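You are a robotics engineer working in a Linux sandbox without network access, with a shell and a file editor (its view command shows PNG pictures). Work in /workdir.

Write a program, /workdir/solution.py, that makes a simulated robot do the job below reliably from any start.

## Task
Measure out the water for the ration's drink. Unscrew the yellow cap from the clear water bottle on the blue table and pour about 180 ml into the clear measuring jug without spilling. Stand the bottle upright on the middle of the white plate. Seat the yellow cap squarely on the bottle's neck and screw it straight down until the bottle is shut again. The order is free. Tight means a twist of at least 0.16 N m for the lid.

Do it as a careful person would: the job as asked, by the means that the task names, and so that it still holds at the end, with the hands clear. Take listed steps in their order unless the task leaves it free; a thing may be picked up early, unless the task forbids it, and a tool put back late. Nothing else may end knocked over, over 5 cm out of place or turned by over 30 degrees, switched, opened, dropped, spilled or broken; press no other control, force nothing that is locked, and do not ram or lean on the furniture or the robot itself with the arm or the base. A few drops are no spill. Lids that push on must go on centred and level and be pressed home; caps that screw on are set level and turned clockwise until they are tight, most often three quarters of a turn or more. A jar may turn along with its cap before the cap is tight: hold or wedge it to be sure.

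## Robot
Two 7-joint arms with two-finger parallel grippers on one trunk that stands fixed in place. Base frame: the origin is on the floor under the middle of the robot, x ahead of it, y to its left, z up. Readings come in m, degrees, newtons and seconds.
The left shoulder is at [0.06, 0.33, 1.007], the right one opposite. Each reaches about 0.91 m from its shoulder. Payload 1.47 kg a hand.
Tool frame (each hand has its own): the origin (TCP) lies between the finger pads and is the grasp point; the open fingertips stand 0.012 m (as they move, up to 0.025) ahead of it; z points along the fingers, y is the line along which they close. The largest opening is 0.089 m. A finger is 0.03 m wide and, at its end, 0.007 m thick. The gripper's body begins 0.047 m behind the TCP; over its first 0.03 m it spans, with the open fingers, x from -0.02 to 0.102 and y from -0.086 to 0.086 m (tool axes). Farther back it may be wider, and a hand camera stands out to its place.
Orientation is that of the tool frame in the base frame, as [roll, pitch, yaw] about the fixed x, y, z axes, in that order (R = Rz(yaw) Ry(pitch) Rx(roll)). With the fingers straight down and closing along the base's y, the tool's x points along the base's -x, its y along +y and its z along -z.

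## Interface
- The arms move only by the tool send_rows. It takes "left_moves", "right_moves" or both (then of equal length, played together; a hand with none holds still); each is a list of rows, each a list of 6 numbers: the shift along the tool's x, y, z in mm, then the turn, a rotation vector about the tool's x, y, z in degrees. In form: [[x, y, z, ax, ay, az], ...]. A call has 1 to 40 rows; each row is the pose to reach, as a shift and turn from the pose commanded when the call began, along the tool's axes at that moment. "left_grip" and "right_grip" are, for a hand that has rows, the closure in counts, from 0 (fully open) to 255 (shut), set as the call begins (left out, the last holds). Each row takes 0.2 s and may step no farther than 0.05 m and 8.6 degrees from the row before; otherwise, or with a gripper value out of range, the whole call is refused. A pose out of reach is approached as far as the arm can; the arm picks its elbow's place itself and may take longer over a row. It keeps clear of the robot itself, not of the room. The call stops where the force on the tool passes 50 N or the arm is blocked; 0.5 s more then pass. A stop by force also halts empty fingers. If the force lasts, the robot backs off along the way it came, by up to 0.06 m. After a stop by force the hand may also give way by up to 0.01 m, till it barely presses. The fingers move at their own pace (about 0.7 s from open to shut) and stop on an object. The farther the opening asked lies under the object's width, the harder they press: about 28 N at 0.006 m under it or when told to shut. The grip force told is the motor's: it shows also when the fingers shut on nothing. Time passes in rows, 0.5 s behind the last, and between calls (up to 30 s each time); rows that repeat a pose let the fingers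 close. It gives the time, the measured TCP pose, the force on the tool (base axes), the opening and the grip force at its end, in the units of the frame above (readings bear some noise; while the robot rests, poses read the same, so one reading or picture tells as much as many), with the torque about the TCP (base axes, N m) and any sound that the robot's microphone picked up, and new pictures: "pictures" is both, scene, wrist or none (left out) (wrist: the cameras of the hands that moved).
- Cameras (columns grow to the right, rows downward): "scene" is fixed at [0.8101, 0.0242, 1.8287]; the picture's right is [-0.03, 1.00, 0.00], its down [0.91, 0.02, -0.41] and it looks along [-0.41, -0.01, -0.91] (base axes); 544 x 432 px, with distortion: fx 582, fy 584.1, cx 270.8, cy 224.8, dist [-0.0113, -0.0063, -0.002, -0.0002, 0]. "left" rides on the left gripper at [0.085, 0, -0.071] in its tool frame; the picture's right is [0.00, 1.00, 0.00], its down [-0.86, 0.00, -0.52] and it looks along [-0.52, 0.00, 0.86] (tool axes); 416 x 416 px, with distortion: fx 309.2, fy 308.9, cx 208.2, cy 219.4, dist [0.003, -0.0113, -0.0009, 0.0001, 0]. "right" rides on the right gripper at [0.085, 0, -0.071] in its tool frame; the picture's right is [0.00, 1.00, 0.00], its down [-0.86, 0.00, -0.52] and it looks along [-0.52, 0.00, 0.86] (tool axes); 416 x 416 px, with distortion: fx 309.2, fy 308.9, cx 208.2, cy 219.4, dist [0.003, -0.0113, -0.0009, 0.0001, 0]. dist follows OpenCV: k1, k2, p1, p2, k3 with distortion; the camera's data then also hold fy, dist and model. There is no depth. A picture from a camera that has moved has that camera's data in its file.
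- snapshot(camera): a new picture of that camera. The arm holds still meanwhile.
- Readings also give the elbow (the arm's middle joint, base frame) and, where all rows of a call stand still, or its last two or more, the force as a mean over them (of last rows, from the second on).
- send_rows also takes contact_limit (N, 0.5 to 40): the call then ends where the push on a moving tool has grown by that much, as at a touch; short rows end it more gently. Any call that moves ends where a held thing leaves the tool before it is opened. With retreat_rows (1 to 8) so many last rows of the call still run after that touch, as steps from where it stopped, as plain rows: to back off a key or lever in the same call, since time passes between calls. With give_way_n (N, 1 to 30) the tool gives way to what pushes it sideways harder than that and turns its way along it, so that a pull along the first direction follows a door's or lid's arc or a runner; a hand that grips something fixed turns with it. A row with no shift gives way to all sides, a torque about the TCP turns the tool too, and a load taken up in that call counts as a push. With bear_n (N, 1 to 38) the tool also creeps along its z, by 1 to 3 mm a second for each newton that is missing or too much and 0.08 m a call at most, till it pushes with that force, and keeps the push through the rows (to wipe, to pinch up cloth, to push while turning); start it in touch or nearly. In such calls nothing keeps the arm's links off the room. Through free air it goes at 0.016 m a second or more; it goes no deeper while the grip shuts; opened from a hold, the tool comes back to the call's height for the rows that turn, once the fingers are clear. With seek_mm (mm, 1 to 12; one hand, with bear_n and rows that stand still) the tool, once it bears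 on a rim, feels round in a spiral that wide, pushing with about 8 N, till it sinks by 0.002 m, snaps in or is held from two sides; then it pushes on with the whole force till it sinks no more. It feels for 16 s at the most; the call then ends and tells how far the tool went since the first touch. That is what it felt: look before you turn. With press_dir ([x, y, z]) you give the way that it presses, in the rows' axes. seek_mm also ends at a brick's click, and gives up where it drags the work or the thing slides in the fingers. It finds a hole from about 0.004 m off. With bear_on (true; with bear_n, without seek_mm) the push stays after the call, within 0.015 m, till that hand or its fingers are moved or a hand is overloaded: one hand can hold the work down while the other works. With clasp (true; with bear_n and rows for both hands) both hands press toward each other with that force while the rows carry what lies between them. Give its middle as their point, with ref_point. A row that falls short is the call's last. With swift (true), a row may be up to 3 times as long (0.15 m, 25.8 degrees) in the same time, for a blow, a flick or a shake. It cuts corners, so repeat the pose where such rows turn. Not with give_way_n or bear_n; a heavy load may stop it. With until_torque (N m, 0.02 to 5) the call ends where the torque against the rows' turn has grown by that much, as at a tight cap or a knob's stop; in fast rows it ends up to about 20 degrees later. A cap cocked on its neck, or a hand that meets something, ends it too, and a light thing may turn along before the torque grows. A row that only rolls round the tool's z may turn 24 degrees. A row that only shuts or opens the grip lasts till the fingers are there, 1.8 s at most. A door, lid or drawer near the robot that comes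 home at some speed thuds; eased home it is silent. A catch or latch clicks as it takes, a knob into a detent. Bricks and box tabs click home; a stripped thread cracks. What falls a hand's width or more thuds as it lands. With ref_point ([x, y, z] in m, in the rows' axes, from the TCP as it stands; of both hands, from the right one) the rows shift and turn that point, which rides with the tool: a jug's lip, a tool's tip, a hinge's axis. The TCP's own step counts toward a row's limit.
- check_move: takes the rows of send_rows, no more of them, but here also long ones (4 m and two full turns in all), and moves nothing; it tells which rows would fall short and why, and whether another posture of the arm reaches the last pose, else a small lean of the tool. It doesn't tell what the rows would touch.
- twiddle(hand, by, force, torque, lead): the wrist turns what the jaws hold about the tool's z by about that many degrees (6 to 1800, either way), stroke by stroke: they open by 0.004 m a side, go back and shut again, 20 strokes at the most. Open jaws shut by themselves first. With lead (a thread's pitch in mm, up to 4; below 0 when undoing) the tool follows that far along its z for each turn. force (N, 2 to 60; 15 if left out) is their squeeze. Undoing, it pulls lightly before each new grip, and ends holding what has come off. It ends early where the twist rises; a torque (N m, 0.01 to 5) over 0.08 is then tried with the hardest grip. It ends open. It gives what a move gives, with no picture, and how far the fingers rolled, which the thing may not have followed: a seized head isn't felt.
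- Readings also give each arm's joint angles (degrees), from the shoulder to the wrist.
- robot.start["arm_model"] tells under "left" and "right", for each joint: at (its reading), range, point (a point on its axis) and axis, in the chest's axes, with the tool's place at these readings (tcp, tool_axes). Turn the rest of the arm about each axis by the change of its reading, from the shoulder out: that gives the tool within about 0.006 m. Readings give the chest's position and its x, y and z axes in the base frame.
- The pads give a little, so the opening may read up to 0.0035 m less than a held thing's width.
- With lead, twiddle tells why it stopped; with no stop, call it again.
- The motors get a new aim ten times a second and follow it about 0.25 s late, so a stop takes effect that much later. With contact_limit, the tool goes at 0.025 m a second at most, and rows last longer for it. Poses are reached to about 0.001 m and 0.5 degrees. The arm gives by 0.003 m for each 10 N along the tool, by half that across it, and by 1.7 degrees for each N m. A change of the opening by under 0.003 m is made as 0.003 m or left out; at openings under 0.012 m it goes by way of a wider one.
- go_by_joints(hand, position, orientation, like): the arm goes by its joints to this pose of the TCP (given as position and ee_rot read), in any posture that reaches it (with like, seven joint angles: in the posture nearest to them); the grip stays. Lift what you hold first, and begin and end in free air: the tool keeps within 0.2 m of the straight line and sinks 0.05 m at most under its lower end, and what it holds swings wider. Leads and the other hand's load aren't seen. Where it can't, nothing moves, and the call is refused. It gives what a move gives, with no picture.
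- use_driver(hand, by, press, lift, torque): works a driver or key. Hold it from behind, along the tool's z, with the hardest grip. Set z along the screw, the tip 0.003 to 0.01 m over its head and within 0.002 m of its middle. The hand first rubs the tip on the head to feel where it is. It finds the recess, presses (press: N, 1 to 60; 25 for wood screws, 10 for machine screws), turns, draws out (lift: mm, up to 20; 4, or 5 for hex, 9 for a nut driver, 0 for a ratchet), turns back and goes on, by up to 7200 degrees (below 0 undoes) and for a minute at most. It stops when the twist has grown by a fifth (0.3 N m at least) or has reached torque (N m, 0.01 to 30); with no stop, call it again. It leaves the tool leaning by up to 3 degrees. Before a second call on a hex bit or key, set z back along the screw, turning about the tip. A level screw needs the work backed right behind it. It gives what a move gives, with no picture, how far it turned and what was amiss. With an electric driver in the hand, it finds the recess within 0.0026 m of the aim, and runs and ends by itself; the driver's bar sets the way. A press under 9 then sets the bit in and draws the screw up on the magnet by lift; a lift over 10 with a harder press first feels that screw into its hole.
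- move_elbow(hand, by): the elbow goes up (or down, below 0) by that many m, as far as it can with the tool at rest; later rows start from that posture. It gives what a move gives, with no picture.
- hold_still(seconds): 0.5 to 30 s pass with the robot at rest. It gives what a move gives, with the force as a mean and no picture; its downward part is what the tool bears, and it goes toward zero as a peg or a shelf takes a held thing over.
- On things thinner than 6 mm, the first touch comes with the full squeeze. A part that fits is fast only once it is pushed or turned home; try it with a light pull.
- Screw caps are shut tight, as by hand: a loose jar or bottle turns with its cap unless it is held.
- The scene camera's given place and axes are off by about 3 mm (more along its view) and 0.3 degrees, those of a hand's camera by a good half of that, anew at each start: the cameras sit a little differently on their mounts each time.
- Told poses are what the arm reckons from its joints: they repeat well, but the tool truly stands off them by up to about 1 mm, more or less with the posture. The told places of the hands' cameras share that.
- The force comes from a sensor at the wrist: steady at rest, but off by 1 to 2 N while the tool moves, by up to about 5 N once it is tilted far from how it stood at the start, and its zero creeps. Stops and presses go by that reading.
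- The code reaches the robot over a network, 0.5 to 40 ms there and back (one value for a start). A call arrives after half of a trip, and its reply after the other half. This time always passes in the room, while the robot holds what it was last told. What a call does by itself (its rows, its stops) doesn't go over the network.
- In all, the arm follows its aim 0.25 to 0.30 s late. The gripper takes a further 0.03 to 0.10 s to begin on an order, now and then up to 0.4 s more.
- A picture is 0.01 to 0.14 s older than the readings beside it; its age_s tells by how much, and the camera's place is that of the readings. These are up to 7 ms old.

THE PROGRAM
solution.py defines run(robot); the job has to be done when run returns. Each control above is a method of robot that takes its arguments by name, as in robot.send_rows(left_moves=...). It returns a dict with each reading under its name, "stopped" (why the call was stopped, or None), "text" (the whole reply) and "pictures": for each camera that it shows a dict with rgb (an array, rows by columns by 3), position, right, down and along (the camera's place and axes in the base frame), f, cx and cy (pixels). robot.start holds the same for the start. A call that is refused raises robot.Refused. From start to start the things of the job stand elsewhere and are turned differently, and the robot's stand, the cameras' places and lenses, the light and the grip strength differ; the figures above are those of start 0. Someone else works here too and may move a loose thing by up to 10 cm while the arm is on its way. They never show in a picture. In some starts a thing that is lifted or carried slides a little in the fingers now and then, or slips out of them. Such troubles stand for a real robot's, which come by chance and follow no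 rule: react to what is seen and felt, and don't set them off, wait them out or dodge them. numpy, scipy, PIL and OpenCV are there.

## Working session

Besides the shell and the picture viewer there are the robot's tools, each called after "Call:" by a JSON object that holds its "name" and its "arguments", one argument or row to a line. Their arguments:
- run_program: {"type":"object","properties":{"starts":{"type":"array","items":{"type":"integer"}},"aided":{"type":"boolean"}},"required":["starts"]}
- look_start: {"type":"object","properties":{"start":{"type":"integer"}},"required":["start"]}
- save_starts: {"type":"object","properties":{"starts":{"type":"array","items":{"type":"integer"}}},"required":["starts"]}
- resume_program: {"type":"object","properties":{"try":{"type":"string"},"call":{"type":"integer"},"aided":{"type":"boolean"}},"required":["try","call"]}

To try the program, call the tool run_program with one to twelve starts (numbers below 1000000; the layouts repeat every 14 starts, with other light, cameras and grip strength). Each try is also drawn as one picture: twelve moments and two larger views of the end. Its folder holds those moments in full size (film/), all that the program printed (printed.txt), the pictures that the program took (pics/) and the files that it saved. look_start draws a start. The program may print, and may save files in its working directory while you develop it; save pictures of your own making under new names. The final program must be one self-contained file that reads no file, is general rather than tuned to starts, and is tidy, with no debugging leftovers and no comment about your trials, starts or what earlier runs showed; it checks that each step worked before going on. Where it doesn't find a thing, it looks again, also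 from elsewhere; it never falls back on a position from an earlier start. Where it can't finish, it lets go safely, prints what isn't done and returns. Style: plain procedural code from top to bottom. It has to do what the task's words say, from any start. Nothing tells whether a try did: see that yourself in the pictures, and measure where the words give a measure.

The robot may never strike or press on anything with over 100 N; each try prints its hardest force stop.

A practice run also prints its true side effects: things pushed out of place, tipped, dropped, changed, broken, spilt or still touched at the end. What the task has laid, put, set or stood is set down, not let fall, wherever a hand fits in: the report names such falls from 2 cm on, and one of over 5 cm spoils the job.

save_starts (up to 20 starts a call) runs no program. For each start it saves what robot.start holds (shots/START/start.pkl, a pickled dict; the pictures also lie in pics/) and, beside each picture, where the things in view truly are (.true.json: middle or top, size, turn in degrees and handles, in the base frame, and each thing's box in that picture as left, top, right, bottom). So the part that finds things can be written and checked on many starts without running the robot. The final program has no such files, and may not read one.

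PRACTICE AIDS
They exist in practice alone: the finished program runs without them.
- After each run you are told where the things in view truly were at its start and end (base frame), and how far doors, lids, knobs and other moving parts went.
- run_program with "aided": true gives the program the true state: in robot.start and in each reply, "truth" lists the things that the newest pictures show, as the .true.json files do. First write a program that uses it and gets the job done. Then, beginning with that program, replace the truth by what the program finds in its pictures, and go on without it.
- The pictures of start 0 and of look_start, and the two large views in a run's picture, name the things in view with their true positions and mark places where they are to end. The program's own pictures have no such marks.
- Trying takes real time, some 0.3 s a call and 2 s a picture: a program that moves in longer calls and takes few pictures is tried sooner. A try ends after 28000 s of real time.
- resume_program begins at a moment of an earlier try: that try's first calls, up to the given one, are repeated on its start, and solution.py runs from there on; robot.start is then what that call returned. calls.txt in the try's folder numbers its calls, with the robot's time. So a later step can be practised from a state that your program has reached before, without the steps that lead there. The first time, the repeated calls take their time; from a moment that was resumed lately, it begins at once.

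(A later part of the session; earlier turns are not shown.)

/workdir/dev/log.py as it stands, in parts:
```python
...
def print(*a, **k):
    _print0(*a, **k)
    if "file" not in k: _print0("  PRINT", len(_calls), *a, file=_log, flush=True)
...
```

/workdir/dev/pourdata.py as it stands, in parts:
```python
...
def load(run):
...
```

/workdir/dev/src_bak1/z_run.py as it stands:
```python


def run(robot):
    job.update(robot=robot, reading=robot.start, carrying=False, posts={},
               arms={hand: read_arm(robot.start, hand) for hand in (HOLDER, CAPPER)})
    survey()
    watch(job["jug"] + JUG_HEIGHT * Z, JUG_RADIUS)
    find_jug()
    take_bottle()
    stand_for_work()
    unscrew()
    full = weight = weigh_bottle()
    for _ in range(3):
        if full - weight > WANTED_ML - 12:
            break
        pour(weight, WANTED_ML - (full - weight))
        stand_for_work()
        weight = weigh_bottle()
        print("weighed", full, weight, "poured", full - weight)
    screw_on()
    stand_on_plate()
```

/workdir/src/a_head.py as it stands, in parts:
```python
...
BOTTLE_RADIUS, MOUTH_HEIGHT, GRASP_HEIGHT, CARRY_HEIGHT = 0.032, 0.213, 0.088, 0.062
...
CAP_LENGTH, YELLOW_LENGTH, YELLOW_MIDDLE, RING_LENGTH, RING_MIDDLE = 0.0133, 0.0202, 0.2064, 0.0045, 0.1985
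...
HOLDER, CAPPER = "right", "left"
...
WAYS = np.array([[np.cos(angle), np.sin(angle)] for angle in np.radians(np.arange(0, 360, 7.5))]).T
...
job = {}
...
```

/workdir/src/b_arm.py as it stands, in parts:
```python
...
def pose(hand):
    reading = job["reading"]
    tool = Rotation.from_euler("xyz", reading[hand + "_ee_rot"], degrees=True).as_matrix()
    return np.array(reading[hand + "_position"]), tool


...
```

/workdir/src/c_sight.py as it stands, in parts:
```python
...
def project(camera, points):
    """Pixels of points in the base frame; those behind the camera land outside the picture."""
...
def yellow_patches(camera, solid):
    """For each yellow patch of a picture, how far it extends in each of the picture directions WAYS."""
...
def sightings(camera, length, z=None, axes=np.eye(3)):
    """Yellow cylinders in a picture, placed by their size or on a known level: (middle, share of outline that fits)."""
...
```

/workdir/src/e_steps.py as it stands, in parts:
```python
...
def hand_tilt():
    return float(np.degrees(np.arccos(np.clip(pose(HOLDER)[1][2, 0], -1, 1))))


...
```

```bash
cd /workdir; cat src/e_steps.py
```

```text
# ---------------------------------------------------------------- handling the bottle

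def side_yaws(place):
    """Headings for the holder's level fingers at a place, and how much each one is disliked."""
    outward = place - job["arms"][HOLDER]["points"][1]
    offsets = np.arange(-60, 61, 10.0)
    return np.degrees(np.arctan2(outward[1], outward[0])) + 30 + offsets, np.abs(offsets) / 40


def finger_heading():
    tool = pose(HOLDER)[1]
    return float(np.degrees(np.arctan2(tool[1, 2], tool[0, 2])))


def side_route(foot, yaw, stages):
    """Level poses at a bottle's stand; each stage is a distance behind it and a height."""
    return [(foot + height * Z - back * heading(yaw), level_tool(yaw)) for back, height in stages]


def grip_bottle():
    if not 0.052 < set_opening(HOLDER, 0) < 2 * BOTTLE_RADIUS + 0.003:
        set_opening(HOLDER, FULL_OPENING)
        raise Unfinished("the fingers did not close on the bottle")
    job["posts"].pop("bottle", None)
    job["carry height"] = CARRY_HEIGHT


def release_bottle():
    set_opening(HOLDER, FULL_OPENING)
    note_bottle(job["bottle"])


def close_in(first):
    """Go on with the approach, looking before each stage, and grip. If things have moved, back out and say False."""
    yaw, foot = finger_heading(), job["bottle"]
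    for stage in range(first, len(APPROACH)):
        if find_bottle([HOLDER, CAPPER] if stage < 3 else [HOLDER]) > 0.03 or (stage < 3 and find_jug() > 0.025):
            move(HOLDER, side_route(foot, yaw, APPROACH[stage - 1::-1]))
            return False
        foot = job["bottle"]
        move(HOLDER, side_route(foot, yaw, APPROACH[stage:stage + 1]), step=0.015)
    grip_bottle()
    return True


def take_bottle():
    """Grasp the standing bottle from the side, unless it is held already."""
    if holds(HOLDER):
        return
    set_opening(HOLDER, FULL_OPENING)
    for _ in range(4):
        yaws, dislikes = side_yaws(job["bottle"])
        routes = [side_route(job["bottle"], yaw, APPROACH) for yaw in yaws]
        swing_to_route(HOLDER, routes, dislikes, SIDE_POSTURES, ("bottle",))
        if close_in(1):
            return
    raise Unfinished("the bottle did not stay where it was seen")


def carry_straight(place, tool):
    """Take the bottle to a pose. Low down the hand feels its way; after a touch the bottle is carried higher."""
    place = at_height(place, max(place[2], job["table"] + GRASP_HEIGHT + job["carry height"]))
    if place[2] > min(pose(HOLDER)[0][2] + 0.01, job["table"] + GRASP_HEIGHT + JUG_HEIGHT):
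        move(HOLDER, [(place, tool)], step=0.015, turn=4)
    elif touches(HOLDER, place, tool, 6, 0.015):
        if holds(HOLDER):
            move(HOLDER, [(pose(HOLDER)[0] + CARRY_HEIGHT * Z, level_tool(finger_heading()))], step=0.01)
            job["carry height"] = pose(HOLDER)[0][2] - job["table"] - GRASP_HEIGHT
        raise Unfinished("the bottle slid in the fingers or touched something")


def carry(routes, dislikes):
    """Carry the upright bottle to the start of the best of some routes: low if it can, climbing well before the end."""
    place, tool = pose(HOLDER)[0], level_tool(finger_heading())
    ways = []
    for height, route in itertools.product((CARRY_HEIGHT, JUG_HEIGHT + 0.05), routes):
        (goal, goal_tool), z = route[0], job["table"] + GRASP_HEIGHT + height
        short = goal + (place - goal) * 0.1 / max(0.1, apart(place, goal))
        corners = (short, z), (short, max(z, goal[2])), (goal, max(z, goal[2]))
        ways.append([(at_height(place, z), tool)] + [(at_height(*corner), goal_tool) for corner in corners] + route)
    dislikes = np.concatenate([dislikes, np.add(dislikes, 0.7)])
    ranked = ranked_routes(HOLDER, ways, dislikes)
    if not ranked:
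        stand_aside()
        ranked = ranked_routes(HOLDER, ways, dislikes)
    if not ranked:
        raise Unfinished("there is no free way to carry the bottle")
    for place, tool in ways[ranked[0][1]][:5]:
        carry_straight(place, tool)


def carry_over(spots):
    """Carry the bottle over the best of some spots, each given with its dislike, to stand it there."""
    routes, dislikes, stages = [], [], [(0, GRASP_HEIGHT + CARRY_HEIGHT), (0, GRASP_HEIGHT)] + RETREAT
    for spot, dislike in spots:
        yaws, yaw_dislikes = side_yaws(spot)
        routes += [side_route(spot, yaw, stages) for yaw in yaws]
        dislikes += list(dislike + yaw_dislikes)
    carry(routes, dislikes)


def set_down(z, stages):
    """Lower the bottle until it stands on a surface at about this height, let go and draw back by some stages."""
    touched = lower(HOLDER, z + GRASP_HEIGHT - 0.015, 3)
    if not touched or not holds(HOLDER):
        raise Unfinished("the bottle was not set down")
    job["bottle"] = at_height(pose(HOLDER)[0], z)
    release_bottle()
    move(HOLDER, side_route(job["bottle"], finger_heading(), RETREAT[:stages]), step=0.012)


def bare_spots(near, room):
    """Bare spots on the table that the capper reaches from above, each with its dislike; the best first."""
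    spots = [at_height(cell, job["table"]) for cell in job["cells"][::4, ::4][job["bare distance"][::4, ::4] > room]]
    spots = [spot for spot in spots if apart(spot, job["jug"]) > 0.16 and apart(spot, job["plate"]) > 0.15]
    spots = [near] * (apart(near, job["jug"]) > 0.12 and apart(near, job["plate"]) > 0.13) + spots
    dislikes = [4 * apart(spot, near) + 0.5 * (spot is not near) for spot in spots]
    routes = [[(spot + height * Z, hanging_tool(0)) for height in (0.31, CAP_TOP)] for spot in spots]
    best = {}
    for cost, index, _ in ranked_routes(CAPPER, routes, dislikes, TOP_POSTURES, ("bottle", "other arm")):
        best.setdefault(index, cost)
    if not best:
        raise Unfinished("there is no bare spot within reach")
    return [(spots[index], cost) for index, cost in best.items()][:8]


def stand_for_work():
    """Have the bottle standing on the table within the capper's reach, and held squarely."""
    for _ in range(3):
        take_bottle()
        spots = bare_spots(job["bottle"], 0.065)
        if spots[0][0] is job["bottle"] and np.linalg.norm(pose(HOLDER)[0] - job["bottle"] - GRASP_HEIGHT * Z) < 0.015:
            return
        carry_over(spots)
        set_down(job["table"], 2)  # it may have slid in the fingers, so it is taken anew
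        if close_in(3):
            return
    raise Unfinished("the bottle did not stay where it was set down")


def weigh_bottle():
    """The standing bottle's weight as a volume of water: the load that goes when it is let go just off the table."""
    weights, (place, tool) = [], pose(HOLDER)
    for _ in range(5):
        move(HOLDER, [(place + 0.003 * Z, tool)])
        held = borne_ml(HOLDER)
        release_bottle()
        weights.append(held - borne_ml(HOLDER))
        place, job["bottle"] = place + 0.001 * tool[:, 2], job["bottle"] + 0.001 * tool[:, 2]  # each grip nudges it on
        move(HOLDER, [(place, tool)])
        grip_bottle()
    return float(np.mean(sorted(weights)[1:-1]))


# ---------------------------------------------------------------- the cap

def centre_over(middle, length, top):
    """Bring the capper over a yellow part, to work at a cap's top this high. Return that point and the tool's axes.

    Two looks from opposite sides cancel the offset of the camera.
    """
    hover, low = at_height(middle, top + 0.08), at_height(middle, top + 0.01)
    stages = (at_height(middle, job["table"] + CAP_TOP + 0.08), 0), (hover, 0), (hover, 0.5), (hover, 1), (low, 1)
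    routes = [[(place, hanging_tool(yaw + share * turn)) for place, share in stages]
              for yaw in range(0, 360, 30) for turn in (-180, 180)]
    for _ in range(3):
        route = swing_to_route(CAPPER, routes, np.zeros(len(routes)), TOP_POSTURES)
        seen = []
        for leg in (route[1:2], route[2:4]):
            move(CAPPER, leg, turn=8)
            found = sightings(picture(CAPPER), length, middle[2] if length == RING_LENGTH else None)
            found = [(share, place) for place, share in found if share > 0.6 and apart(place, middle) < 0.03]
            seen += [max(found, key=lambda sighting: sighting[0])[1]] if found else []
        if len(seen) == 2 and apart(*seen) < 0.016:
            return at_height(np.mean(seen, 0), top), route[-1][1]
        rise(CAPPER)
        routes = [other for other in routes if abs(other[0][1][:, 0] @ route[0][1][:, 0]) < 0.7]
    raise Unfinished("the cap or the neck is not seen from above")


def centre_over_neck():
    length, height = yellow_part()
    top, tool = centre_over(job["bottle"] + height * Z, length, job["bottle"][2] + CAP_TOP)
    job["bottle"] = at_height(top, job["bottle"][2])
    return top, tool


def feel_cap(top, tool):
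    """The height of the cap's top, felt with the shut fingertips."""
    set_opening(CAPPER, 0)
    above = top + (SHUT_TIPS_AHEAD + 0.015) * Z
    move(CAPPER, [(at_height(above, pose(CAPPER)[0][2]), tool), (above, tool)])
    if not lower(CAPPER, above[2] - 0.03, 3):
        raise Unfinished("the cap was not felt")
    height = pose(CAPPER)[0][2] - SHUT_TIPS_AHEAD
    move(CAPPER, [(above, tool)])
    set_opening(CAPPER, 0.06)
    return height


def grip_cap():
    if abs(set_opening(CAPPER, 0) - 2 * CAP_RADIUS) > 0.002:
        set_opening(CAPPER, 0.06)
        raise Unfinished("the fingers did not close on the cap")


def take_cap(top, tool):
    """Grip the cap from above, and return how high its top was felt to be."""
    height = feel_cap(top, tool)
    move(CAPPER, [(at_height(top, height + 0.0105), tool)], step=0.01)
    grip_cap()
    return height


def regain_cap():
    """Look for the cap that has left the fingers. It may be on the neck again; from the table it is picked up."""
    neck, level = job["bottle"] + YELLOW_MIDDLE * Z, job["table"] + CAP_LENGTH / 2
    for camera in looks([CAPPER], at_height(pose(CAPPER)[0], level), 0.1):
        whole = sightings(camera, YELLOW_LENGTH)
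        if any(share > 0.75 and np.linalg.norm(place - neck) < 0.03 for place, share in whole):
            job["open"] = False
            return
        for place, share in sightings(camera, CAP_LENGTH, level):
            if share > 0.75 and 0.04 < apart(place, neck) < 0.6:
                take_cap(*centre_over(place, CAP_LENGTH, job["table"] + CAP_LENGTH))
                rise(CAPPER)
                return
    raise Unfinished("the fallen cap is not found")


def open_bottle():
    """Have the cap off the bottle and in the capper's fingers."""
    stand_for_work()
    if job["open"] and not holds(CAPPER):
        regain_cap()
    if job["open"]:
        return
    job.setdefault("shut top", take_cap(*centre_over_neck()))
    job["table"] = job["bottle"][2] = job["shut top"] - CAP_TOP
    job["table doubt"] = 0.002
    for _ in range(3):
        if "come off" in str(call("twiddle", hand=CAPPER, by=-900, force=30, lead=-THREAD_PITCH_MM)["stopped"]):
            job["open"] = True
            rise(CAPPER)
            return
    raise Unfinished("the cap did not come off")


def cap_creep():
    """How far the held cap is seen to have crept up between the fingers."""
    camera, (place, tool) = picture(CAPPER), pose(CAPPER)
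    ways = [tool.T @ (middle - camera["position"]) for middle, _ in sightings(camera, CAP_LENGTH)
            if np.linalg.norm(middle - place) < 0.04]
    return max([0] + [CAP_AHEAD - CAMERA_PLACE[2] + CAMERA_PLACE[0] * way[2] / way[0] for way in ways])


def seat_cap():
    """Set the held cap on the neck and take it anew, as it may have slid in the fingers."""
    top, tool = centre_over_neck()
    seated = top + 0.0125 * Z
    expected = seated[2] - cap_creep()
    move(CAPPER, [(at_height(seated, pose(CAPPER)[0][2]), tool), (seated + 0.022 * Z, tool)])
    if not lower(CAPPER, expected - 0.014, 4):
        raise Unfinished("the cap did not meet the neck")
    touch = pose(CAPPER)[0][2]
    if touch > expected + 0.0035:
        reading = call("send_rows", **{CAPPER + "_moves": [STILL] * 3}, bear_n=8, seek_mm=6)
        sank = "it sank" in str(reading["stopped"]) or pose(CAPPER)[0][2] < touch - 0.004
        held_by_neck = np.hypot(*reading[CAPPER + "_contact_force"][:2]) > 4
        if not (sank or held_by_neck) or pose(CAPPER)[0][2] > seated[2] + 0.008:
            raise Unfinished("the cap did not sink onto the neck")
    job["open"] = False
    set_opening(CAPPER, 0.042)
    for place in (seated + 0.004 * Z, seated):
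        move(CAPPER, [(place, tool)])
    grip_cap()
    call("send_rows", **{CAPPER + "_moves": [STILL] * 3}, bear_n=5)


def shut_bottle():
    """Seat the cap and screw it down; it has to end tight and as low as it stood at first."""
    open_bottle()
    seat_cap()
    reading = call("twiddle", hand=CAPPER, by=720, force=30, lead=THREAD_PITCH_MM, torque=1.5 * TIGHT_TORQUE)
    set_opening(CAPPER, 0.06)
    place, tool = pose(CAPPER)
    move(CAPPER, [(place + 0.04 * Z, tool)])
    height = feel_cap(at_height(place, job["shut top"]), tool)
    rise(CAPPER)
    if "torque" not in str(reading["stopped"]) or abs(height - job["shut top"]) > 0.0012:
        raise Unfinished("the cap is not screwed tight")
    release_bottle()
    move(HOLDER, side_route(job["bottle"], finger_heading(), APPROACH[-1:]))
    grip_bottle()


# ---------------------------------------------------------------- pouring

def pouring_pose(jug, yaw, tilt):
    """The holder's pose with the bottle tilted toward the jug, its mouth coming over the jug's middle."""
    height = np.interp(tilt, (0, 30, 70, 92, 115), (0.138, 0.11, 0.055, 0.055, 0.095))
    return jug + (JUG_HEIGHT + height) * Z - 0.14 * level_tool(yaw)[:, 1], level_tool(yaw) @ turned(Z, tilt)


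def hand_tilt():
    return float(np.degrees(np.arccos(np.clip(pose(HOLDER)[1][2, 0], -1, 1))))


def tilt_bottle(end):
    tilts = np.linspace(hand_tilt(), end, int(abs(end - hand_tilt()) // 4) + 2)[1:]
    move(HOLDER, [pouring_pose(*job["aim"], tilt) for tilt in tilts], turn=6)


def tilt_that_keeps(weight):
    return float(np.interp(weight, KEPT_WEIGHTS[::-1], KEEPING_TILTS[::-1]))


def drained(weights, tilts, seconds):
    """What is left of the weights after some time; the flow grows with the power 1.25 of what a tilt cannot keep."""
    excess = np.maximum(weights - np.interp(tilts, KEEPING_TILTS, KEPT_WEIGHTS), 0)
    return weights - excess + excess / (1 + OUTFLOW * excess ** 0.25 * seconds) ** 4


def bring_to_jug(weight):
    """Tilt the open bottle to just short of pouring, with its mouth seen to be over the jug."""
    for _ in range(4):
        watch(job["jug"] + JUG_HEIGHT * Z, JUG_RADIUS)
        find_jug()
        for _ in range(3):
            yaws, dislikes = side_yaws(job["jug"])
            carry([[pouring_pose(job["jug"], yaw, tilt) for tilt in (0, 30, 70, 92, 110)] for yaw in yaws], dislikes)
            if find_jug() < 0.012:
                break
        job["aim"] = job["jug"], finger_heading()
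        tilt_bottle(tilt_that_keeps(weight + 40) - 2)
        if find_jug() < 0.02 and apart(find_mouth(), job["jug"]) < JUG_RADIUS - 0.025:
            return
        tilt_bottle(0)
        stand_for_work()
    raise Unfinished("the bottle's mouth could not be brought over the jug")


def pour(weight, amount):
    """Pour an amount in small steps of tilt, and return what the bottle must have weighed before.

    The force reading jumps with every move, so only its fall during a rest tells of the flow. Many guesses at the
    true weight and at how the bottle leans in the fingers are followed at once; each counts by how well it foretells
    that fall.
    """
    random, count = np.random.default_rng(0), 8000
    before, leans = weight + 0.018 * weight * random.standard_t(4, count), 0.12 * random.standard_t(2, count)
    weights, misfits = before, np.zeros(count)
    clock, load = job["reading"]["time_s"], None
    for _ in range(150):
        last_load, load = load, borne_ml(HOLDER)
        tilt, now = hand_tilt(), job["reading"]["time_s"] - 0.25
        leans += (random.random(count) < 0.002) * random.normal(0, 1.5, count)
        last_weights, weights, clock = weights, drained(weights, tilt + leans, now - clock), now
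        if last_load is not None:
            misfits += 4 * np.log1p(((load - last_load - weights + last_weights) / 2.1) ** 2 / 7)
        first, left, soon, settled, lean = np.average(
            [before, weights, drained(weights, tilt + leans, 0.5), drained(weights, tilt + leans, 1e6), leans],
            axis=1, weights=np.exp(misfits.min() - misfits))
        goal = first - amount
        if soon < goal or (left - settled < 2 and tilt > KEEPING_TILTS[-1] - 1) or not holds(HOLDER):
            break
        if left - settled < 16 and settled > goal - 4 and tilt < KEEPING_TILTS[-1] - 1:
            tilt_bottle(np.clip(tilt_that_keeps(max(left - 60, goal - 10)) - lean, tilt + 0.4, tilt + 3.9))
            now, load = job["reading"]["time_s"] - 0.4, None
            weights, clock = drained(weights, tilt + leans, now - clock), now
    tilt_bottle(0)
    return first


def measure_out():
    """Pour, weigh the bottle again, and top up if much is missing."""
    for _ in range(4):
        open_bottle()
        weight = weigh_bottle()
        poured = job.get("full weight", weight) - weight
        if poured > WANTED_ML - 20:
            print(f"By the bottle's weight, the jug holds {poured:.0f} ml.")
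            return
        bring_to_jug(weight)
        first = "full weight" not in job
        job.setdefault("full weight", weight)
        weight = pour(weight, WANTED_ML - poured)
        if first:
            job["full weight"] = weight
    raise Unfinished("too little water came out")


# ---------------------------------------------------------------- the plate

def stand_on_plate():
    """Stand the bottle on the plate, draw back and see that it is on the middle."""
    for tolerance in (0.011, 0.014, 0.02):
        take_bottle()
        for _ in range(4):
            stand_aside()
            carry_over([(job["plate"] + PLATE_FLOOR * Z, 0)])
            watch(job["plate"] + PLATE_HEIGHT * Z, PLATE_RADIUS)
            if find_plate([CAPPER]) < 0.02:
                break
        carry_straight(at_height(job["plate"], pose(HOLDER)[0][2]), level_tool(finger_heading()))
        set_down(job["table"] + PLATE_FLOOR, len(RETREAT))
        stand = job["bottle"]
        find_plate([HOLDER, CAPPER])
        if find_bottle([HOLDER]) < 0.02 and apart(stand, job["plate"]) < tolerance:
            return
        rise(HOLDER)
    raise Unfinished("the bottle is not on the middle of the plate")
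```

```bash
cd /workdir; cat src/z_run.py; cat runs/050_start419/printed.txt; cut -c1-200 runs/050_start419/log.txt | head -120
```

```text
# ---------------------------------------------------------------- the whole job

def recover():
    """After a mishap: right the bottle, raise the empty holder and take the capper out of its way."""
    if "cells" not in job:
        return
    if "aim" in job and hand_tilt() > 5:
        tilt_bottle(0)
    if not (job["open"] and holds(CAPPER)):
        set_opening(CAPPER, 0.06)
    job["poor views"].append(pose(CAPPER)[0])
    rise(CAPPER)
    if not holds(HOLDER):
        if "bottle" not in job["posts"]:
            job["bottle"] = at_height(pose(HOLDER)[0], job["table"])
        release_bottle()
        rise(HOLDER)
    stand_aside()


def put_bottle_down():
    if holds(HOLDER):
        carry_over(bare_spots(job["bottle"], 0.065))
        set_down(job["table"], len(RETREAT))


def put_cap_down():
    if holds(CAPPER):
        spots = bare_spots(job["bottle"] + 0.12 * Y, 0.04)
        routes = [[(spot + height * Z, hanging_tool(0)) for height in (0.31, 0.04)] for spot, _ in spots]
        move(CAPPER, swing_to_route(CAPPER, routes, [dislike for _, dislike in spots], TOP_POSTURES))
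        if lower(CAPPER, job["table"] + 0.01, 3):
            set_opening(CAPPER, 0.06)
        rise(CAPPER)


def succeeds(*actions):
    try:
        for action in actions:
            action()
    except (Unfinished, ValueError, job["robot"].Refused) as trouble:
        print(f"Trouble: {trouble}.")
        return False
    return True


def run(robot):
    job.clear()
    job.update({"robot": robot, "reading": robot.start, "open": False, "posts": {}, "poor views": [],
                "arms": {hand: read_arm(robot.start, hand) for hand in (HOLDER, CAPPER)}})
    steps = [(survey, "finding the things"), (open_bottle, "opening the bottle"), (measure_out, "pouring the water"),
             (shut_bottle, "screwing the cap on"), (stand_on_plate, "standing the bottle on the plate")]
    for index, (step, _) in enumerate(steps):
        if not (succeeds(step) or any(succeeds(recover, step) for _ in range(3))):
            for action in (recover, put_bottle_down, put_cap_down):
                succeeds(action)
            print("Not done: " + ", ".join(name for _, name in steps[index:]) + ".")
            return
    print("The water is measured out, and the shut bottle stands on the plate.")
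Trouble: the bottle's mouth is not seen.
By the bottle's weight, the jug holds 175 ml.
The water is measured out, and the shut bottle stands on the plate.
calls 351 time 515.2
    ~ true water bottle at [ 517. -120.  856.    0.] call 1
    ~ true lid at [ 517. -120.  960.    0.] call 1
watch 3-5 t 5.2 
find_jug 5 jug err [ 3.5 -0.5 -4.3] - 1.00 0.79 - 1.00 0.79 0.60 0.84 0.72 0.57 0.47 0.70 0.81
survey 0 bottle err [ 3.  -2.  -4.3] jug err [ 3.5 -0.5 -4.3] plate err [-0.  -3.  -4.3]
find_bottle 15 bottle err [-0.1  6.7 -4. ] 1.00 -
find_jug 17 jug err [ 5. -2. -4.] 0.81
find_bottle 19 bottle err [-0.2  3.8 -0.7] 0.98 -
find_jug 21 jug err [ 2.  -2.  -0.7] 0.80
find_bottle 23 bottle err [ 0.2  4.8 -0.5] 1.00
find_bottle 25 bottle err [ 0.6  4.1 -0.4] 0.98
close_in 15-28 t 25.8 True L [  37    8   -2   77   -9   87 -130] R [ -51   55   51  124   66   56 -155]
take_bottle 6-28 t 25.8 
carry 28-33 t 32.4  L [  37    8   -2   77  -10   87 -130] R [ -55   45   58  128   69   59 -149]
   call 34 send_rows right t 40.2 STOP stopped in row 37 (right hand): touch  [0.5008, -0.1015, 0.8485] [-0.5, -0.2, -0.1] [-0.06, 0.01, -0.03] 0.0605 None
set_down 33-36 t 43.9 
    ~ true water bottle at [ 501. -105.  856.    0.] call 37
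    ~ true lid at [ 501. -105.  960.    0.] call 37
find_bottle 36 bottle err [-0.4  3.7 -0.3] 1.00
find_bottle 38 bottle err [-0.2  3.8 -0.5] 0.96
close_in 36-41 t 48.5 True L [  37    8   -2   77  -10   87 -130] R [ -49   54   50  125   66   57 -155]
stand_for_work 6-41 t 48.5 
    ~ true water bottle inhand [18. -0. -3.  0.] call 45
centre_over_neck 41 bottle err [-0.6 -0.4 -0.5] 0.96 0.58 0.81 1.00
   call 60 send_rows left t 75.8 STOP stopped in row 14 (left hand): touch  [0.4994, -0.1053, 0.9907] [-0.6, 0.8, 0.5] [-0.07, -0.01, 0.0] 0.0 None
feel_cap 57-62 t 78.2 0.9657
   call 65 twiddle left t 112.7 STOP it has come off its thread and is still held  [0.4993, -0.1048, 0.9853] [-0.3, 0.3, -0.5] [-0.05, -0.04, -0.01] 0.0313 -421.0
open_bottle 6-67 t 115.5  L [ 52  33 -12  56   6  92 162] R [ -49   54   50  125   66   57 -155]
take_bottle 67-67 t 115.5 
stand_for_work 67-67 t 115.5 
open_bottle 67-67 t 115.5  L [ 52  33 -12  56   6  92 162] R [ -49   54   50  125   66   57 -155]
weigh_bottle 67-97 t 148.7 283.0445
watch 97-99 t 151.9 
    ~ true lid inhand [-0.  1. 16.  1.] call 100
find_jug 99 jug err [-1.  -5.  -0.8] 0.76
carry 100-105 t 161.1  L [ 31   1 -17  67   7 101 151] R [ -40   37   66  116   67   64 -129]
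    ~ true water bottle inhand [12. -0. -7.  2.] call 106
find_jug 105 jug err [-2.5 -5.  -0.8] 0.74
    ~ true water bottle inhand [  2.  -0. -10.   0.] call 108
find_jug 107 jug err [-1.  -5.  -0.8] 0.68
watch 109-113 t 172.0 
watch 114-116 t 176.3 
  PRINT 117 Trouble: the bottle's mouth is not seen.
recover 117-120 t 183.9 
take_bottle 120-120 t 183.9 
carry 120-125 t 195.3  L [-31 -16   1  90   0 107  90] R [ -54   45   57  129   70   59 -150]
   call 126 send_rows right t 200.8 STOP stopped in row 25 (right hand): touch  [0.4998, -0.0997, 0.8668] [-0.6, 0.0, 0.1] [-0.01, 0.06, -0.05] 0.0583 None
set_down 125-128 t 204.9 
    ~ true water bottle at [ 500. -100.  856.    0.] call 129
find_bottle 128 bottle err [-0.2  0.4 -0.8] - - - 1.00
find_bottle 130 bottle err [-0.   2.4 -0.8] 0.96/1.00
close_in 128-133 t 209.5 True L [-31 -16   1  90   0 107  90] R [ -48   54   50  125   67   58 -155]
stand_for_work 120-133 t 209.5 
open_bottle 120-133 t 209.5  L [-31 -16   1  90   0 107  90] R [ -48   54   50  125   67   58 -155]
weigh_bottle 133-163 t 242.5 284.4037
watch 163-173 t 254.2 
    ~ true water bottle inhand [18.  0. -1. -0.] call 174
    ~ true lid inhand [-0.  0. 13. -0.] call 174
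find_jug 173 jug err [ 3.5 -0.5 -0.8] 0.71
carry 174-179 t 265.1  L [  -3  -19   49   94  -10   85 -120] R [ -41   33   78  126   99   43 -148]
watch 181-193 t 279.7 
    ~ true lid inhand [ 1. -0.  9. -0.] call 194
find_jug 179 jug err [-1.  -8.  -0.8] 0.53 0.50 0.65
watch 197-199 t 288.6 
find_jug 195 jug err [-2.5 -6.5 -0.8] 0.51 0.48 0.78
watch 201-213 t 303.6 
    ~ true lid inhand [ 1. -0.  5.  0.] call 214
watch 214-216 t 306.9 
find_mouth 217 from jug [-10.  -2.  -4.] - - -
bring_to_jug 163-217 t 306.9 
pour 217-245 t 338.2 286.2595
take_bottle 245-245 t 338.2 
carry 245-250 t 349.8  L [  31    8    5   77  -11   88 -129] R [ -59   46   64  135   82   50 -159]
   call 251 send_rows right t 358.3 STOP stopped in row 40 (right hand): touch  [0.5005, -0.0915, 0.8441] [-0.6, -0.5, 0.8] [-0.08, 0.05, -0.06] 0.0589 None
set_down 250-253 t 361.9 
    ~ true water bottle at [501. -92. 856.   0.] call 254
find_bottle 253 bottle err [-0.3  0.5 -0.8] 1.00
find_bottle 255 bottle err [ 0.6  2.8 -0.8] 0.96/1.00
close_in 253-258 t 366.6 True L [  31    8    5   77  -11   88 -129] R [ -52   54   54  131   80   50 -166]
stand_for_work 245-258 t 366.6 
open_bottle 245-258 t 366.6  L [  31    8    5   77  -11   88 -129] R [ -52   54   54  131   80   50 -166]
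weigh_bottle 258-288 t 399.0 111.4509
  PRINT 288 By the bottle's weight, the jug holds 175 ml.
measure_out 120-288 t 399.0 
take_bottle 288-288 t 399.0 
stand_for_work 288-288 t 399.0 
open_bottle 288-288 t 399.0  L [  31    8    5   77  -11   88 -129] R [ -52   55   55  131   81   49 -166]
    ~ true water bottle inhand [19.  0. -4.  0.] call 292
    ~ true lid inhand [ 0.  0.  1. -0.] call 304
centre_over_neck 288 bottle err [-0.8 -0.1 -0.8] 0.85 - 0.54/0.46 0.92 0.73 1.00
cap_creep 312-313 t 432.3 0.017
   call 315 send_rows left t 440.1 STOP stopped in row 29 (left hand): touch  [0.5009, -0.0878, 0.9642] [0.6, -0.2, 0.0] [0.06, 0.05, -0.01] 0.0305 None
seat_cap 288-320 t 445.6 
   call 321 twiddle left t 462.9 STOP the twist at the wrist rose to the torque asked for  [0.5001, -0.0878, 0.9756] [0.3, -0.2, -0.8] [0.01, 0.06, 0.0] 0.0473 261.0
   call 326 send_rows left t 470.9 STOP stopped in row 12 (left hand): touch  [0.4998, -0.088, 0.9909] [0.3, -0.1, 0.2] [0.01, 0.06, 0.01] 0.0 None
feel_cap 323-328 t 473.2 0.9659
shut_bottle 288-333 t 479.3 
take_bottle 333-333 t 479.3 
carry 335-340 t 495.4  L [ 25 -17 -18  90  -6 107 -54] R [ -54   53   50  106   70   58 -142]
watch 340-344 t 500.6 
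    ~ true water bottle inhand [15. -0. -1.  1.] call 345
    ~ true lid at [ 660. -238. 1021.    1.] call 345
find_plate 344 plate err [ 1.8 -4.  -0.8] 0.85 0.85
   call 347 send_rows right t 509.7 STOP stopped in row 39 (right hand): touch  [0.6618, -0.2366, 0.8481] [-0.8, -0.4, 0.6] [-0.04, 0.07, -0.06] 0.0589 None
set_down 346-349 t 515.2 
    ~ true water bottle at [ 662. -236.  863.    0.] call 350
    ~ true lid at [ 662. -236.  966.    0.] call 350
find_plate 349 plate err [ 0.6  1.1 -0.8] 0.75
find_bottle 350 bottle err [ 0.8  2.3 -0.3] 1.00
stand_on_plate 333-351 t 515.2 
  PRINT 351 The water is measured out, and the shut bottle stands on the plate.
  PRINT 351 calls 351 time 515.2
```

```bash
cd /workdir; ls runs/050_start419/ runs/050_start419/pics | head -80; cat dev/tile.py
```

```text
runs/050_start419/:
calls.pkl
calls.txt
film
film.png
log.txt
pics
printed.txt
solution.py

runs/050_start419/pics:
000_left.json
000_left.png
000_right.json
000_right.png
000_scene.json
000_scene.png
001_scene.json
001_scene.png
002_right.json
002_right.png
003_left.json
003_left.png
007_left.json
007_left.png
018_right.json
018_right.png
019_left.json
019_left.png
020_left.json
020_left.png
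023_right.json
023_right.png
024_left.json
024_left.png
025_left.json
025_left.png
027_right.json
027_right.png
029_right.json
029_right.png
043_right.json
043_right.png
046_right.json
046_right.png
053_left.json
053_left.png
056_left.json
056_left.png
065_left.json
065_left.png
068_left.json
068_left.png
119_left.json
119_left.png
126_left.json
126_left.png
128_left.json
128_left.png
129_left.json
129_left.png
135_left.json
135_left.png
138_left.json
138_left.png
152_right.json
152_right.png
155_right.json
155_right.png
201_left.json
201_left.png
208_left.json
208_left.png
209_scene.json
209_scene.png
223_left.json
223_left.png
225_left.json
225_left.png
226_scene.json
import sys,cv2,numpy as np,os
def tile(files,out='dev/v.png',cols=4,scale=1.0):
    ims=[]
    for f in files:
        im=cv2.imread(f) if isinstance(f,str) else f
        if isinstance(f,str): cv2.putText(im,os.path.basename(f)[:-4],(3,14),0,0.45,(0,255,255),1)
        ims.append(cv2.resize(im,None,fx=scale,fy=scale,interpolation=cv2.INTER_CUBIC if scale>1 else cv2.INTER_AREA))
    H=max(i.shape[0] for i in ims);W=max(i.shape[1] for i in ims)
    rows=(len(ims)+cols-1)//cols
    o=np.zeros((H*rows,W*min(cols,len(ims)),3),np.uint8)
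    for k,i in enumerate(ims): o[k//cols*H:k//cols*H+i.shape[0],k%cols*W:k%cols*W+i.shape[1]]=i
    cv2.imwrite(out,o)
if __name__=='__main__':
    tile(sys.argv[3:],cols=int(sys.argv[1]),scale=float(sys.argv[2]))
```

```bash
cd /workdir; ls runs/050_start419/pics/*.png | tr '\n' ' '; P=runs/050_start419/pics; python3 dev/tile.py 3 1.2 $P/119_left.png $P/126_left.png $P/128_left.png $P/129_left.png $P/135_left.png $P/138_left.png
```

```text
runs/050_start419/pics/000_left.png runs/050_start419/pics/000_right.png runs/050_start419/pics/000_scene.png runs/050_start419/pics/001_scene.png runs/050_start419/pics/002_right.png runs/050_start419/pics/003_left.png runs/050_start419/pics/007_left.png runs/050_start419/pics/018_right.png runs/050_start419/pics/019_left.png runs/050_start419/pics/020_left.png runs/050_start419/pics/023_right.png runs/050_start419/pics/024_left.png runs/050_start419/pics/025_left.png runs/050_start419/pics/027_right.png runs/050_start419/pics/029_right.png runs/050_start419/pics/043_right.png runs/050_start419/pics/046_right.png runs/050_start419/pics/053_left.png runs/050_start419/pics/056_left.png runs/050_start419/pics/065_left.png runs/050_start419/pics/068_left.png runs/050_start419/pics/119_left.png runs/050_start419/pics/126_left.png runs/050_start419/pics/128_left.png runs/050_start419/pics/129_left.png runs/050_start419/pics/135_left.png runs/050_start419/pics/138_left.png runs/050_start419/pics/152_right.png runs/050_start419/pics/155_right.png runs/050_start419/pics/201_left.png runs/050_start419/pics/208_left.png runs/050_start419/pics/209_scene.png runs/050_start419/pics/223_left.png runs/050_start419/pics/225_left.png runs/050_start419/pics/226_scene.png runs/050_start419/pics/229_left.png runs/050_start419/pics/230_left.png runs/050_start419/pics/244_left.png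 runs/050_start419/pics/247_left.png runs/050_start419/pics/287_right.png runs/050_start419/pics/289_right.png runs/050_start419/pics/327_left.png runs/050_start419/pics/329_left.png runs/050_start419/pics/337_left.png runs/050_start419/pics/340_left.png runs/050_start419/pics/346_left.png runs/050_start419/pics/348_left.png runs/050_start419/pics/349_left.png runs/050_start419/pics/384_left.png runs/050_start419/pics/389_right.png runs/050_start419/pics/390_right.png 
```

View /workdir/dev/v.png

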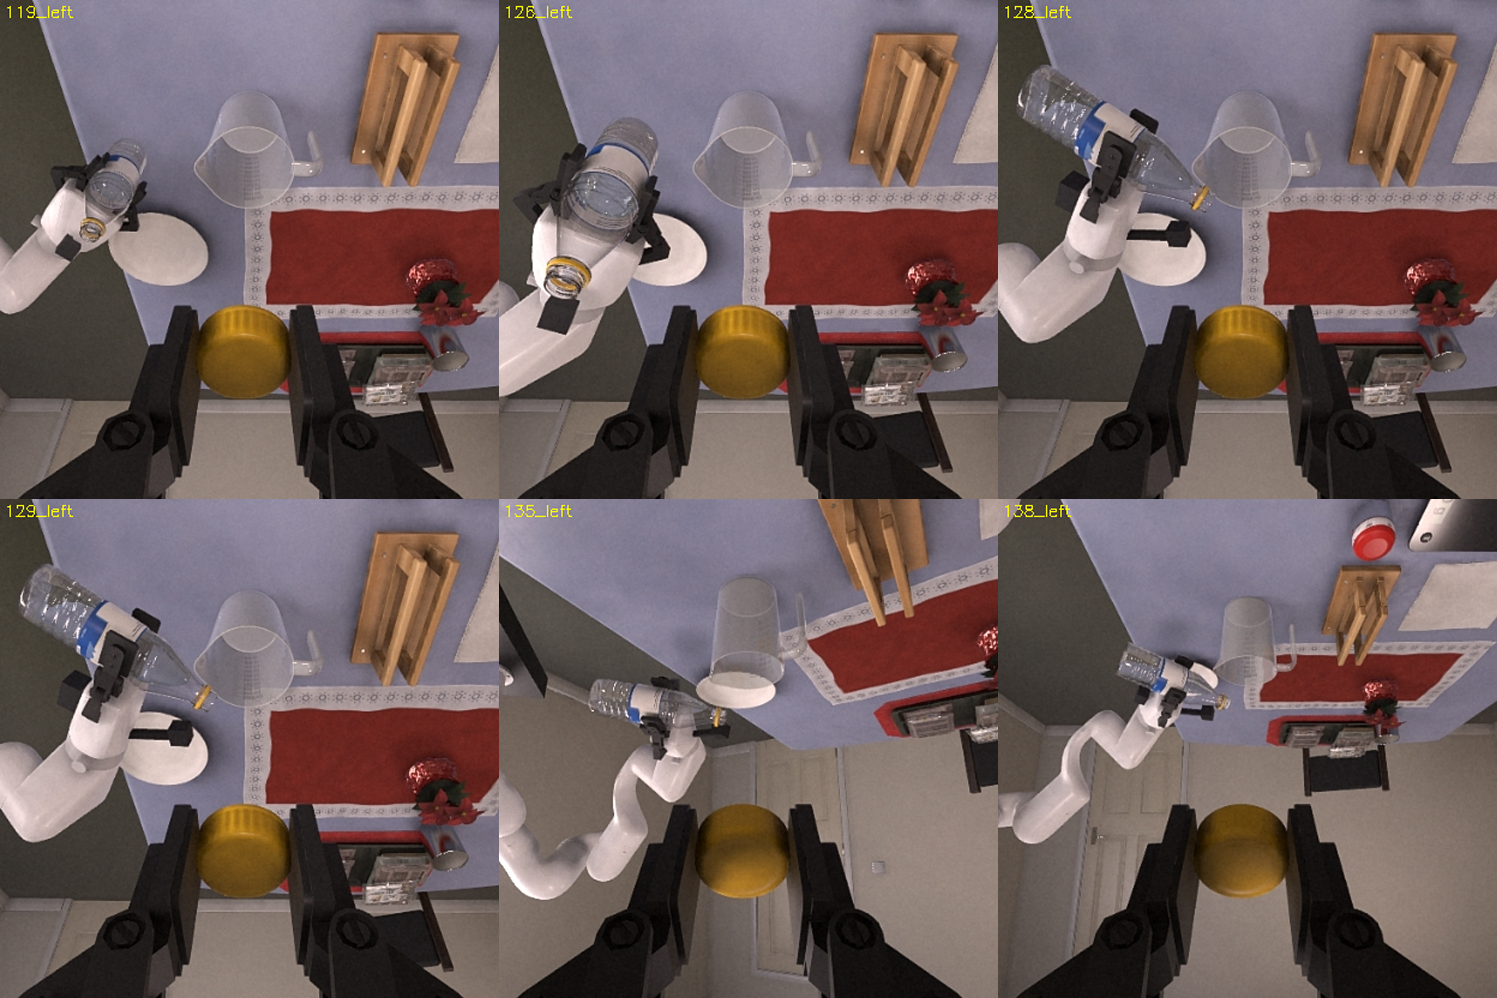

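```bash
cd /workdir; cat dev/log.py | head -80; cat dev/t19.py | head -40
```

```text
# ======== development logging (not part of the final program)
import pickle as _pk, time as _tm
np.set_printoptions(precision=4, suppress=True, linewidth=200)
_truth = {}; _last = {}; _scores = []; _log = open("log.txt", "w"); _calls = []
def LOG(*a):
    print(*a, file=_log, flush=True)
_call0 = call
def call(control, **k):
    try: r = _call0(control, **k)
    except job["robot"].Refused as e:
        LOG("   !! REFUSED", len(_calls), control, k.get("hand"), np.round(k.get("like", [])), e); raise
    _calls.append((control, k, {a: b for a, b in r.items() if a not in ("pictures", "text")}))
    for t in r.get("truth") or []:
        old = _truth.get(t["name"])
        if t["name"] in ("measuring jug", "side plate") and old and apart(old["centre"], t["centre"]) > 0.003:
            LOG("   !! TRUE MOVE", t["name"], old["centre"], t["centre"], "call", len(_calls)); print("MOVED", t["name"], len(_calls))
        _truth[t["name"]] = t
    if control == "snapshot" and r.get("truth"):
        names = [t["name"] for t in r["truth"]]
        for n, h in (("water bottle", HOLDER), ("lid", CAPPER)):
            if n in names:
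                t = _truth[n]; p, R = pose(h); d = R.T @ (np.array(t["centre"]) - p)
                held = job["reading"][h + "_finger_force"] > 10 and np.linalg.norm(d) < 0.06
                state = np.array([*(d * 1000), t["tilt"] - np.degrees(np.arccos(np.clip(R[2, 0] if h == HOLDER else -R[2, 2], -1, 1)))]) if held else np.array([*np.array(t["centre"]) * 1000, t["tilt"]])
                if n not in _last or np.abs(state - _last[n]).max() > 2.5:
                    _last[n] = state; LOG("    ~ true", n, "inhand" if held else "at", np.round(state), "call", len(_calls))
    if r.get("stopped") or r.get("sound") or control == "twiddle":
        h = k.get("hand") or ("left" if "left_moves" in k else "right")
        LOG("   call", len(_calls), control, h, "t", r["time_s"], "STOP", str(r.get("stopped")).replace("the force on the tool changed by as much as was asked; the commanded pose now lies on the row's line, as far along as the tool got", "touch"), r.get("sound") or "", r[h + "_position"], r[h + "_contact_force"], r[h + "_moment"], r[h + "_opening"], r.get("fingers rolled"))
    return r
def _tru(name):
    t = _truth.get({"bottle": "water bottle", "jug": "measuring jug", "plate": "side plate"}[name])
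    if not t: return None
    p = at_height(t["centre"], t["foot_top_z"][0])
    return p - 0.0135 * heading(t["yaw"]) if name == "jug" else p
def _wrap(name, things=(), result=False):
    f = globals().get(name)
    if f is None: return
    def g(*a, **k):
        t0 = _tm.process_time(); n0 = len(_calls)
        out = f(*a, **k)
        if result:
            _scores.append(f"{out[0]:.2f}" if not isinstance(out, list) else "/".join(f"{o[1]:.2f}" for o in out if o[1] > 0.4 and apart(o[0], job.get("bottle", o[0])) < 0.15) or "-")
        elif things:
            LOG(name, n0, " ".join(f"{n} err {np.round((job[n] - _tru(n)) * 1000, 1) if _tru(n) is not None else job[n]}" for n in things if n in job), *_scores); _scores.clear()
        else:
            LOG(name, f"{n0}-{len(_calls)} t", job["reading"].get("time_s"), round(out, 4) if isinstance(out, (float, np.floating)) else out if isinstance(out, (bool, str)) else "", *(["L", np.round(joints("left")).astype(int), "R", np.round(joints("right")).astype(int)] if name in ("close_in", "carry", "open_bottle") else []))
        return out
    globals()[name] = g
_wrap("survey", ("bottle", "jug", "plate")); _wrap("find_jug", ("jug",)); _wrap("find_plate", ("plate",)); _wrap("find_bottle", ("bottle",))
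_wrap("centre_over_neck", ("bottle",))
for _n in ("watch", "take_bottle", "carry", "set_down", "stand_for_work", "weigh_bottle", "feel_cap", "open_bottle", "shut_bottle", "measure_out", "close_in", "bring_to_jug", "pour", "stand_on_plate", "seat_cap", "regain_cap", "recover"): _wrap(_n)
for _n in ("spot_jug", "spot_plate", "sightings"): _wrap(_n, result=True)
_fm0 = find_mouth
def find_mouth():
    m = _fm0(); LOG("find_mouth", len(_calls), "from jug", np.round(1000 * pose(HOLDER)[1].T @ (m - at_height(job["jug"], m[2]))), *_scores); _scores.clear(); return m
_run0 = run
def run(robot):
    for t in robot.start.get("truth") or []: _truth[t["name"]] = t
    try: _run0(robot)
    except Exception as e:
        import traceback; LOG(traceback.format_exc()); print("FAILED", repr(e), "call", len(_calls))
        for c in ("scene", "left", "right"): picture(c)
    finally:
        _pk.dump(_calls, open("calls.pkl", "wb")); print("calls", len(_calls), "time", job["reading"].get("time_s"))
_print0 = print
def print(*a, **k):
    _print0(*a, **k)
    if "file" not in k: _print0("  PRINT", len(_calls), *a, file=_log, flush=True)
_wrap("cap_creep")
import pickle,glob,numpy as np,re,warnings,sys
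from scipy.spatial.transform import Rotation
from scipy.optimize import least_squares
warnings.simplefilter('ignore');np.set_printoptions(precision=2,suppress=True,linewidth=200)
def whole(run):
    calls=pickle.load(open(f'{run}/calls.pkl','rb'));track=[];reads=[];weighs=[];seg=0;prev=None;held=None
    for c,k,r in calls:
        if 'right_ee_rot' not in r:continue
        R=Rotation.from_euler('xyz',r['right_ee_rot'],degrees=True).as_matrix();tilt=np.degrees(np.arccos(np.clip(R[2,0],-1,1)))
        if prev and abs(R[2,2])<0.1 and max(tilt,prev[1])>30:
            if c=='send_rows':
                n=len(k['right_moves']);seg+=1
                track+=[(r['time_s']-0.5-0.2*n+0.15,prev[1]),(r['time_s']-0.5+0.25,tilt)]
            elif c=='hold_still':reads.append((r['time_s']-k['seconds']/2,-r['right_mean force'][2]/0.00981,seg))
        elif c=='hold_still':
            v=-r['right_mean force'][2]/0.00981
            if r['right_opening']<0.07:held=v
            else:weighs.append((r['time_s'],held-v))
        prev=(r['time_s'],tilt)
    m=re.search(r'TRUE_SPILL (\S+)',open(f'{run}/printed.txt').read())
    return dict(run=run,track=np.array(track),reads=np.array(reads),weighs=np.array(weighs),exact=m and float(m[1]))
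S=[(86.0,0.7,44.1,72,[-44,-57,-67,-73,-78,-86,-92,-97,-96,-98,-102,-101]),(86.0,0.8,2,42,[]),(86.1,0.8,6,60,[]),(86.0,0.8,12.1,67,[]),
(83.9,.8,28.1,20,[-29,-32,-36,-38,-40,-43,-46,-49,-47,-48,-51,-50]),(89,1.2,28.1,137,[-49,-76,-98,-109,-116,-127,-134,-139,-139,-144,-144,-145]),
(91.9,1.3,28.1,191,[-71,-111,-137,-151,-160,-172,-180,-183,-185,-190,-191,-190]),(95.3,1.5,28.1,245,[-120,-173,-202,-217,-228,-240,-246,-248,-251,-256,-258,-257]),
(97.9,1.7,28.1,271,[-158,-216,-244,-258,-269,-276,-282,-282,-283,-286,-286,-287]),(102.1,1.9,28.1,289,[]),(114.8,2.5,28.1,301,[])]
def spill(th,dt,T,ex,rd):
    nb=int((th-60)//4)+1
    return dict(track=np.array([(0.15+0.05,78),(dt-0.25,th),(dt+T+0.2,th),(dt+T+0.3+0.2*nb,60)]),reads=np.array([(dt+k+0.75,v,0) for k,v in enumerate(rd)]).reshape(-1,3),exact=ex)
SP=[spill(*s) for s in S]
D=[whole(r) for r in sorted(sum((glob.glob('runs/'+p) for p in sys.argv[1:]),[]))]
D=[d for d in D if len(d['reads'])]
K=np.array([80,83,86,89,92,95,98,102,115.])
def sim(track,W,lean,C,k,n,g):
    ts=np.arange(track[0,0],track[-1,0],0.1);th=np.interp(ts,*track.T)+lean;cap=np.interp(th,[60,*K],[600,*C]);out=[]
    for c,kk in zip(cap.tolist(),(k*np.exp(g*(th-90))).tolist()):
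        if W>c:
            h=W-0.05*kk*((W-c)/50)**n
            W=max(c,W-0.1*kk*(max(0,h-c)/50)**n)
        out.append(W)
    return ts+0.1,np.array(out)
```

```bash
cd /workdir; cat runs/050_start419/pics/129_left.json; cat > dev/t20.py <<'EOF'
import sys,json,pickle,glob,cv2,numpy as np
sys.path.insert(0,'.')
src=''.join(open(f).read() for f in sorted(glob.glob('src/*.py')))
exec(src)
np.set_printoptions(precision=4,suppress=True)
def cam(f):
    c=json.load(open(f[:-4]+'.json'))
    c={k:(np.array(v) if isinstance(v,list) else v) for k,v in c.items()}
    c['rgb']=cv2.imread(f)[...,::-1].copy();return c
calls=pickle.load(open('runs/050_start419/calls.pkl','rb'))
r={}
for i,(c,k,rr) in enumerate(calls[:109]): r={**r,**rr}
job['reading']=r
place,tool=pose(HOLDER);ring=place+(RING_MIDDLE-GRASP_HEIGHT)*tool[:,0]
print(ring,hand_tilt())
for n in ('129','135','138'):
    c=cam(f'runs/050_start419/pics/{n}_left.png')
    print(n,project(c,ring),[ (2*WAYS@e/len(e)).round() for e in yellow_patches(c,False)])
    print(sightings(c,RING_LENGTH,ring[2],tool[:,[1,2,0]]))
EOF
python3 dev/t20.py
```

```text
{"position": [0.434, 0.2547, 1.324], "right": [0.7057, 0.7085, -0.0056], "down": [0.5114, -0.5037, 0.6963], "along": [0.4905, -0.4942, -0.7178], "f": 309.2, "cx": 208.2, "cy": 219.4, "fy": 308.9, "dist": [0.003, -0.0113, -0.0009, 0.0001, 0], "model": "radial", "age_s": 0.024}[0.5758 0.0675 0.9649] 80.9
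129 [185.6558 158.1057] [array([202., 293.])]
[(array([ 1.431 , -0.116 ,  0.9649]), np.float64(0.07692307692307693))]
135 [190.1994 176.9803] [array([202., 294.])]
[]
138 [195.6372 166.463 ] [array([202., 293.])]
[]
```

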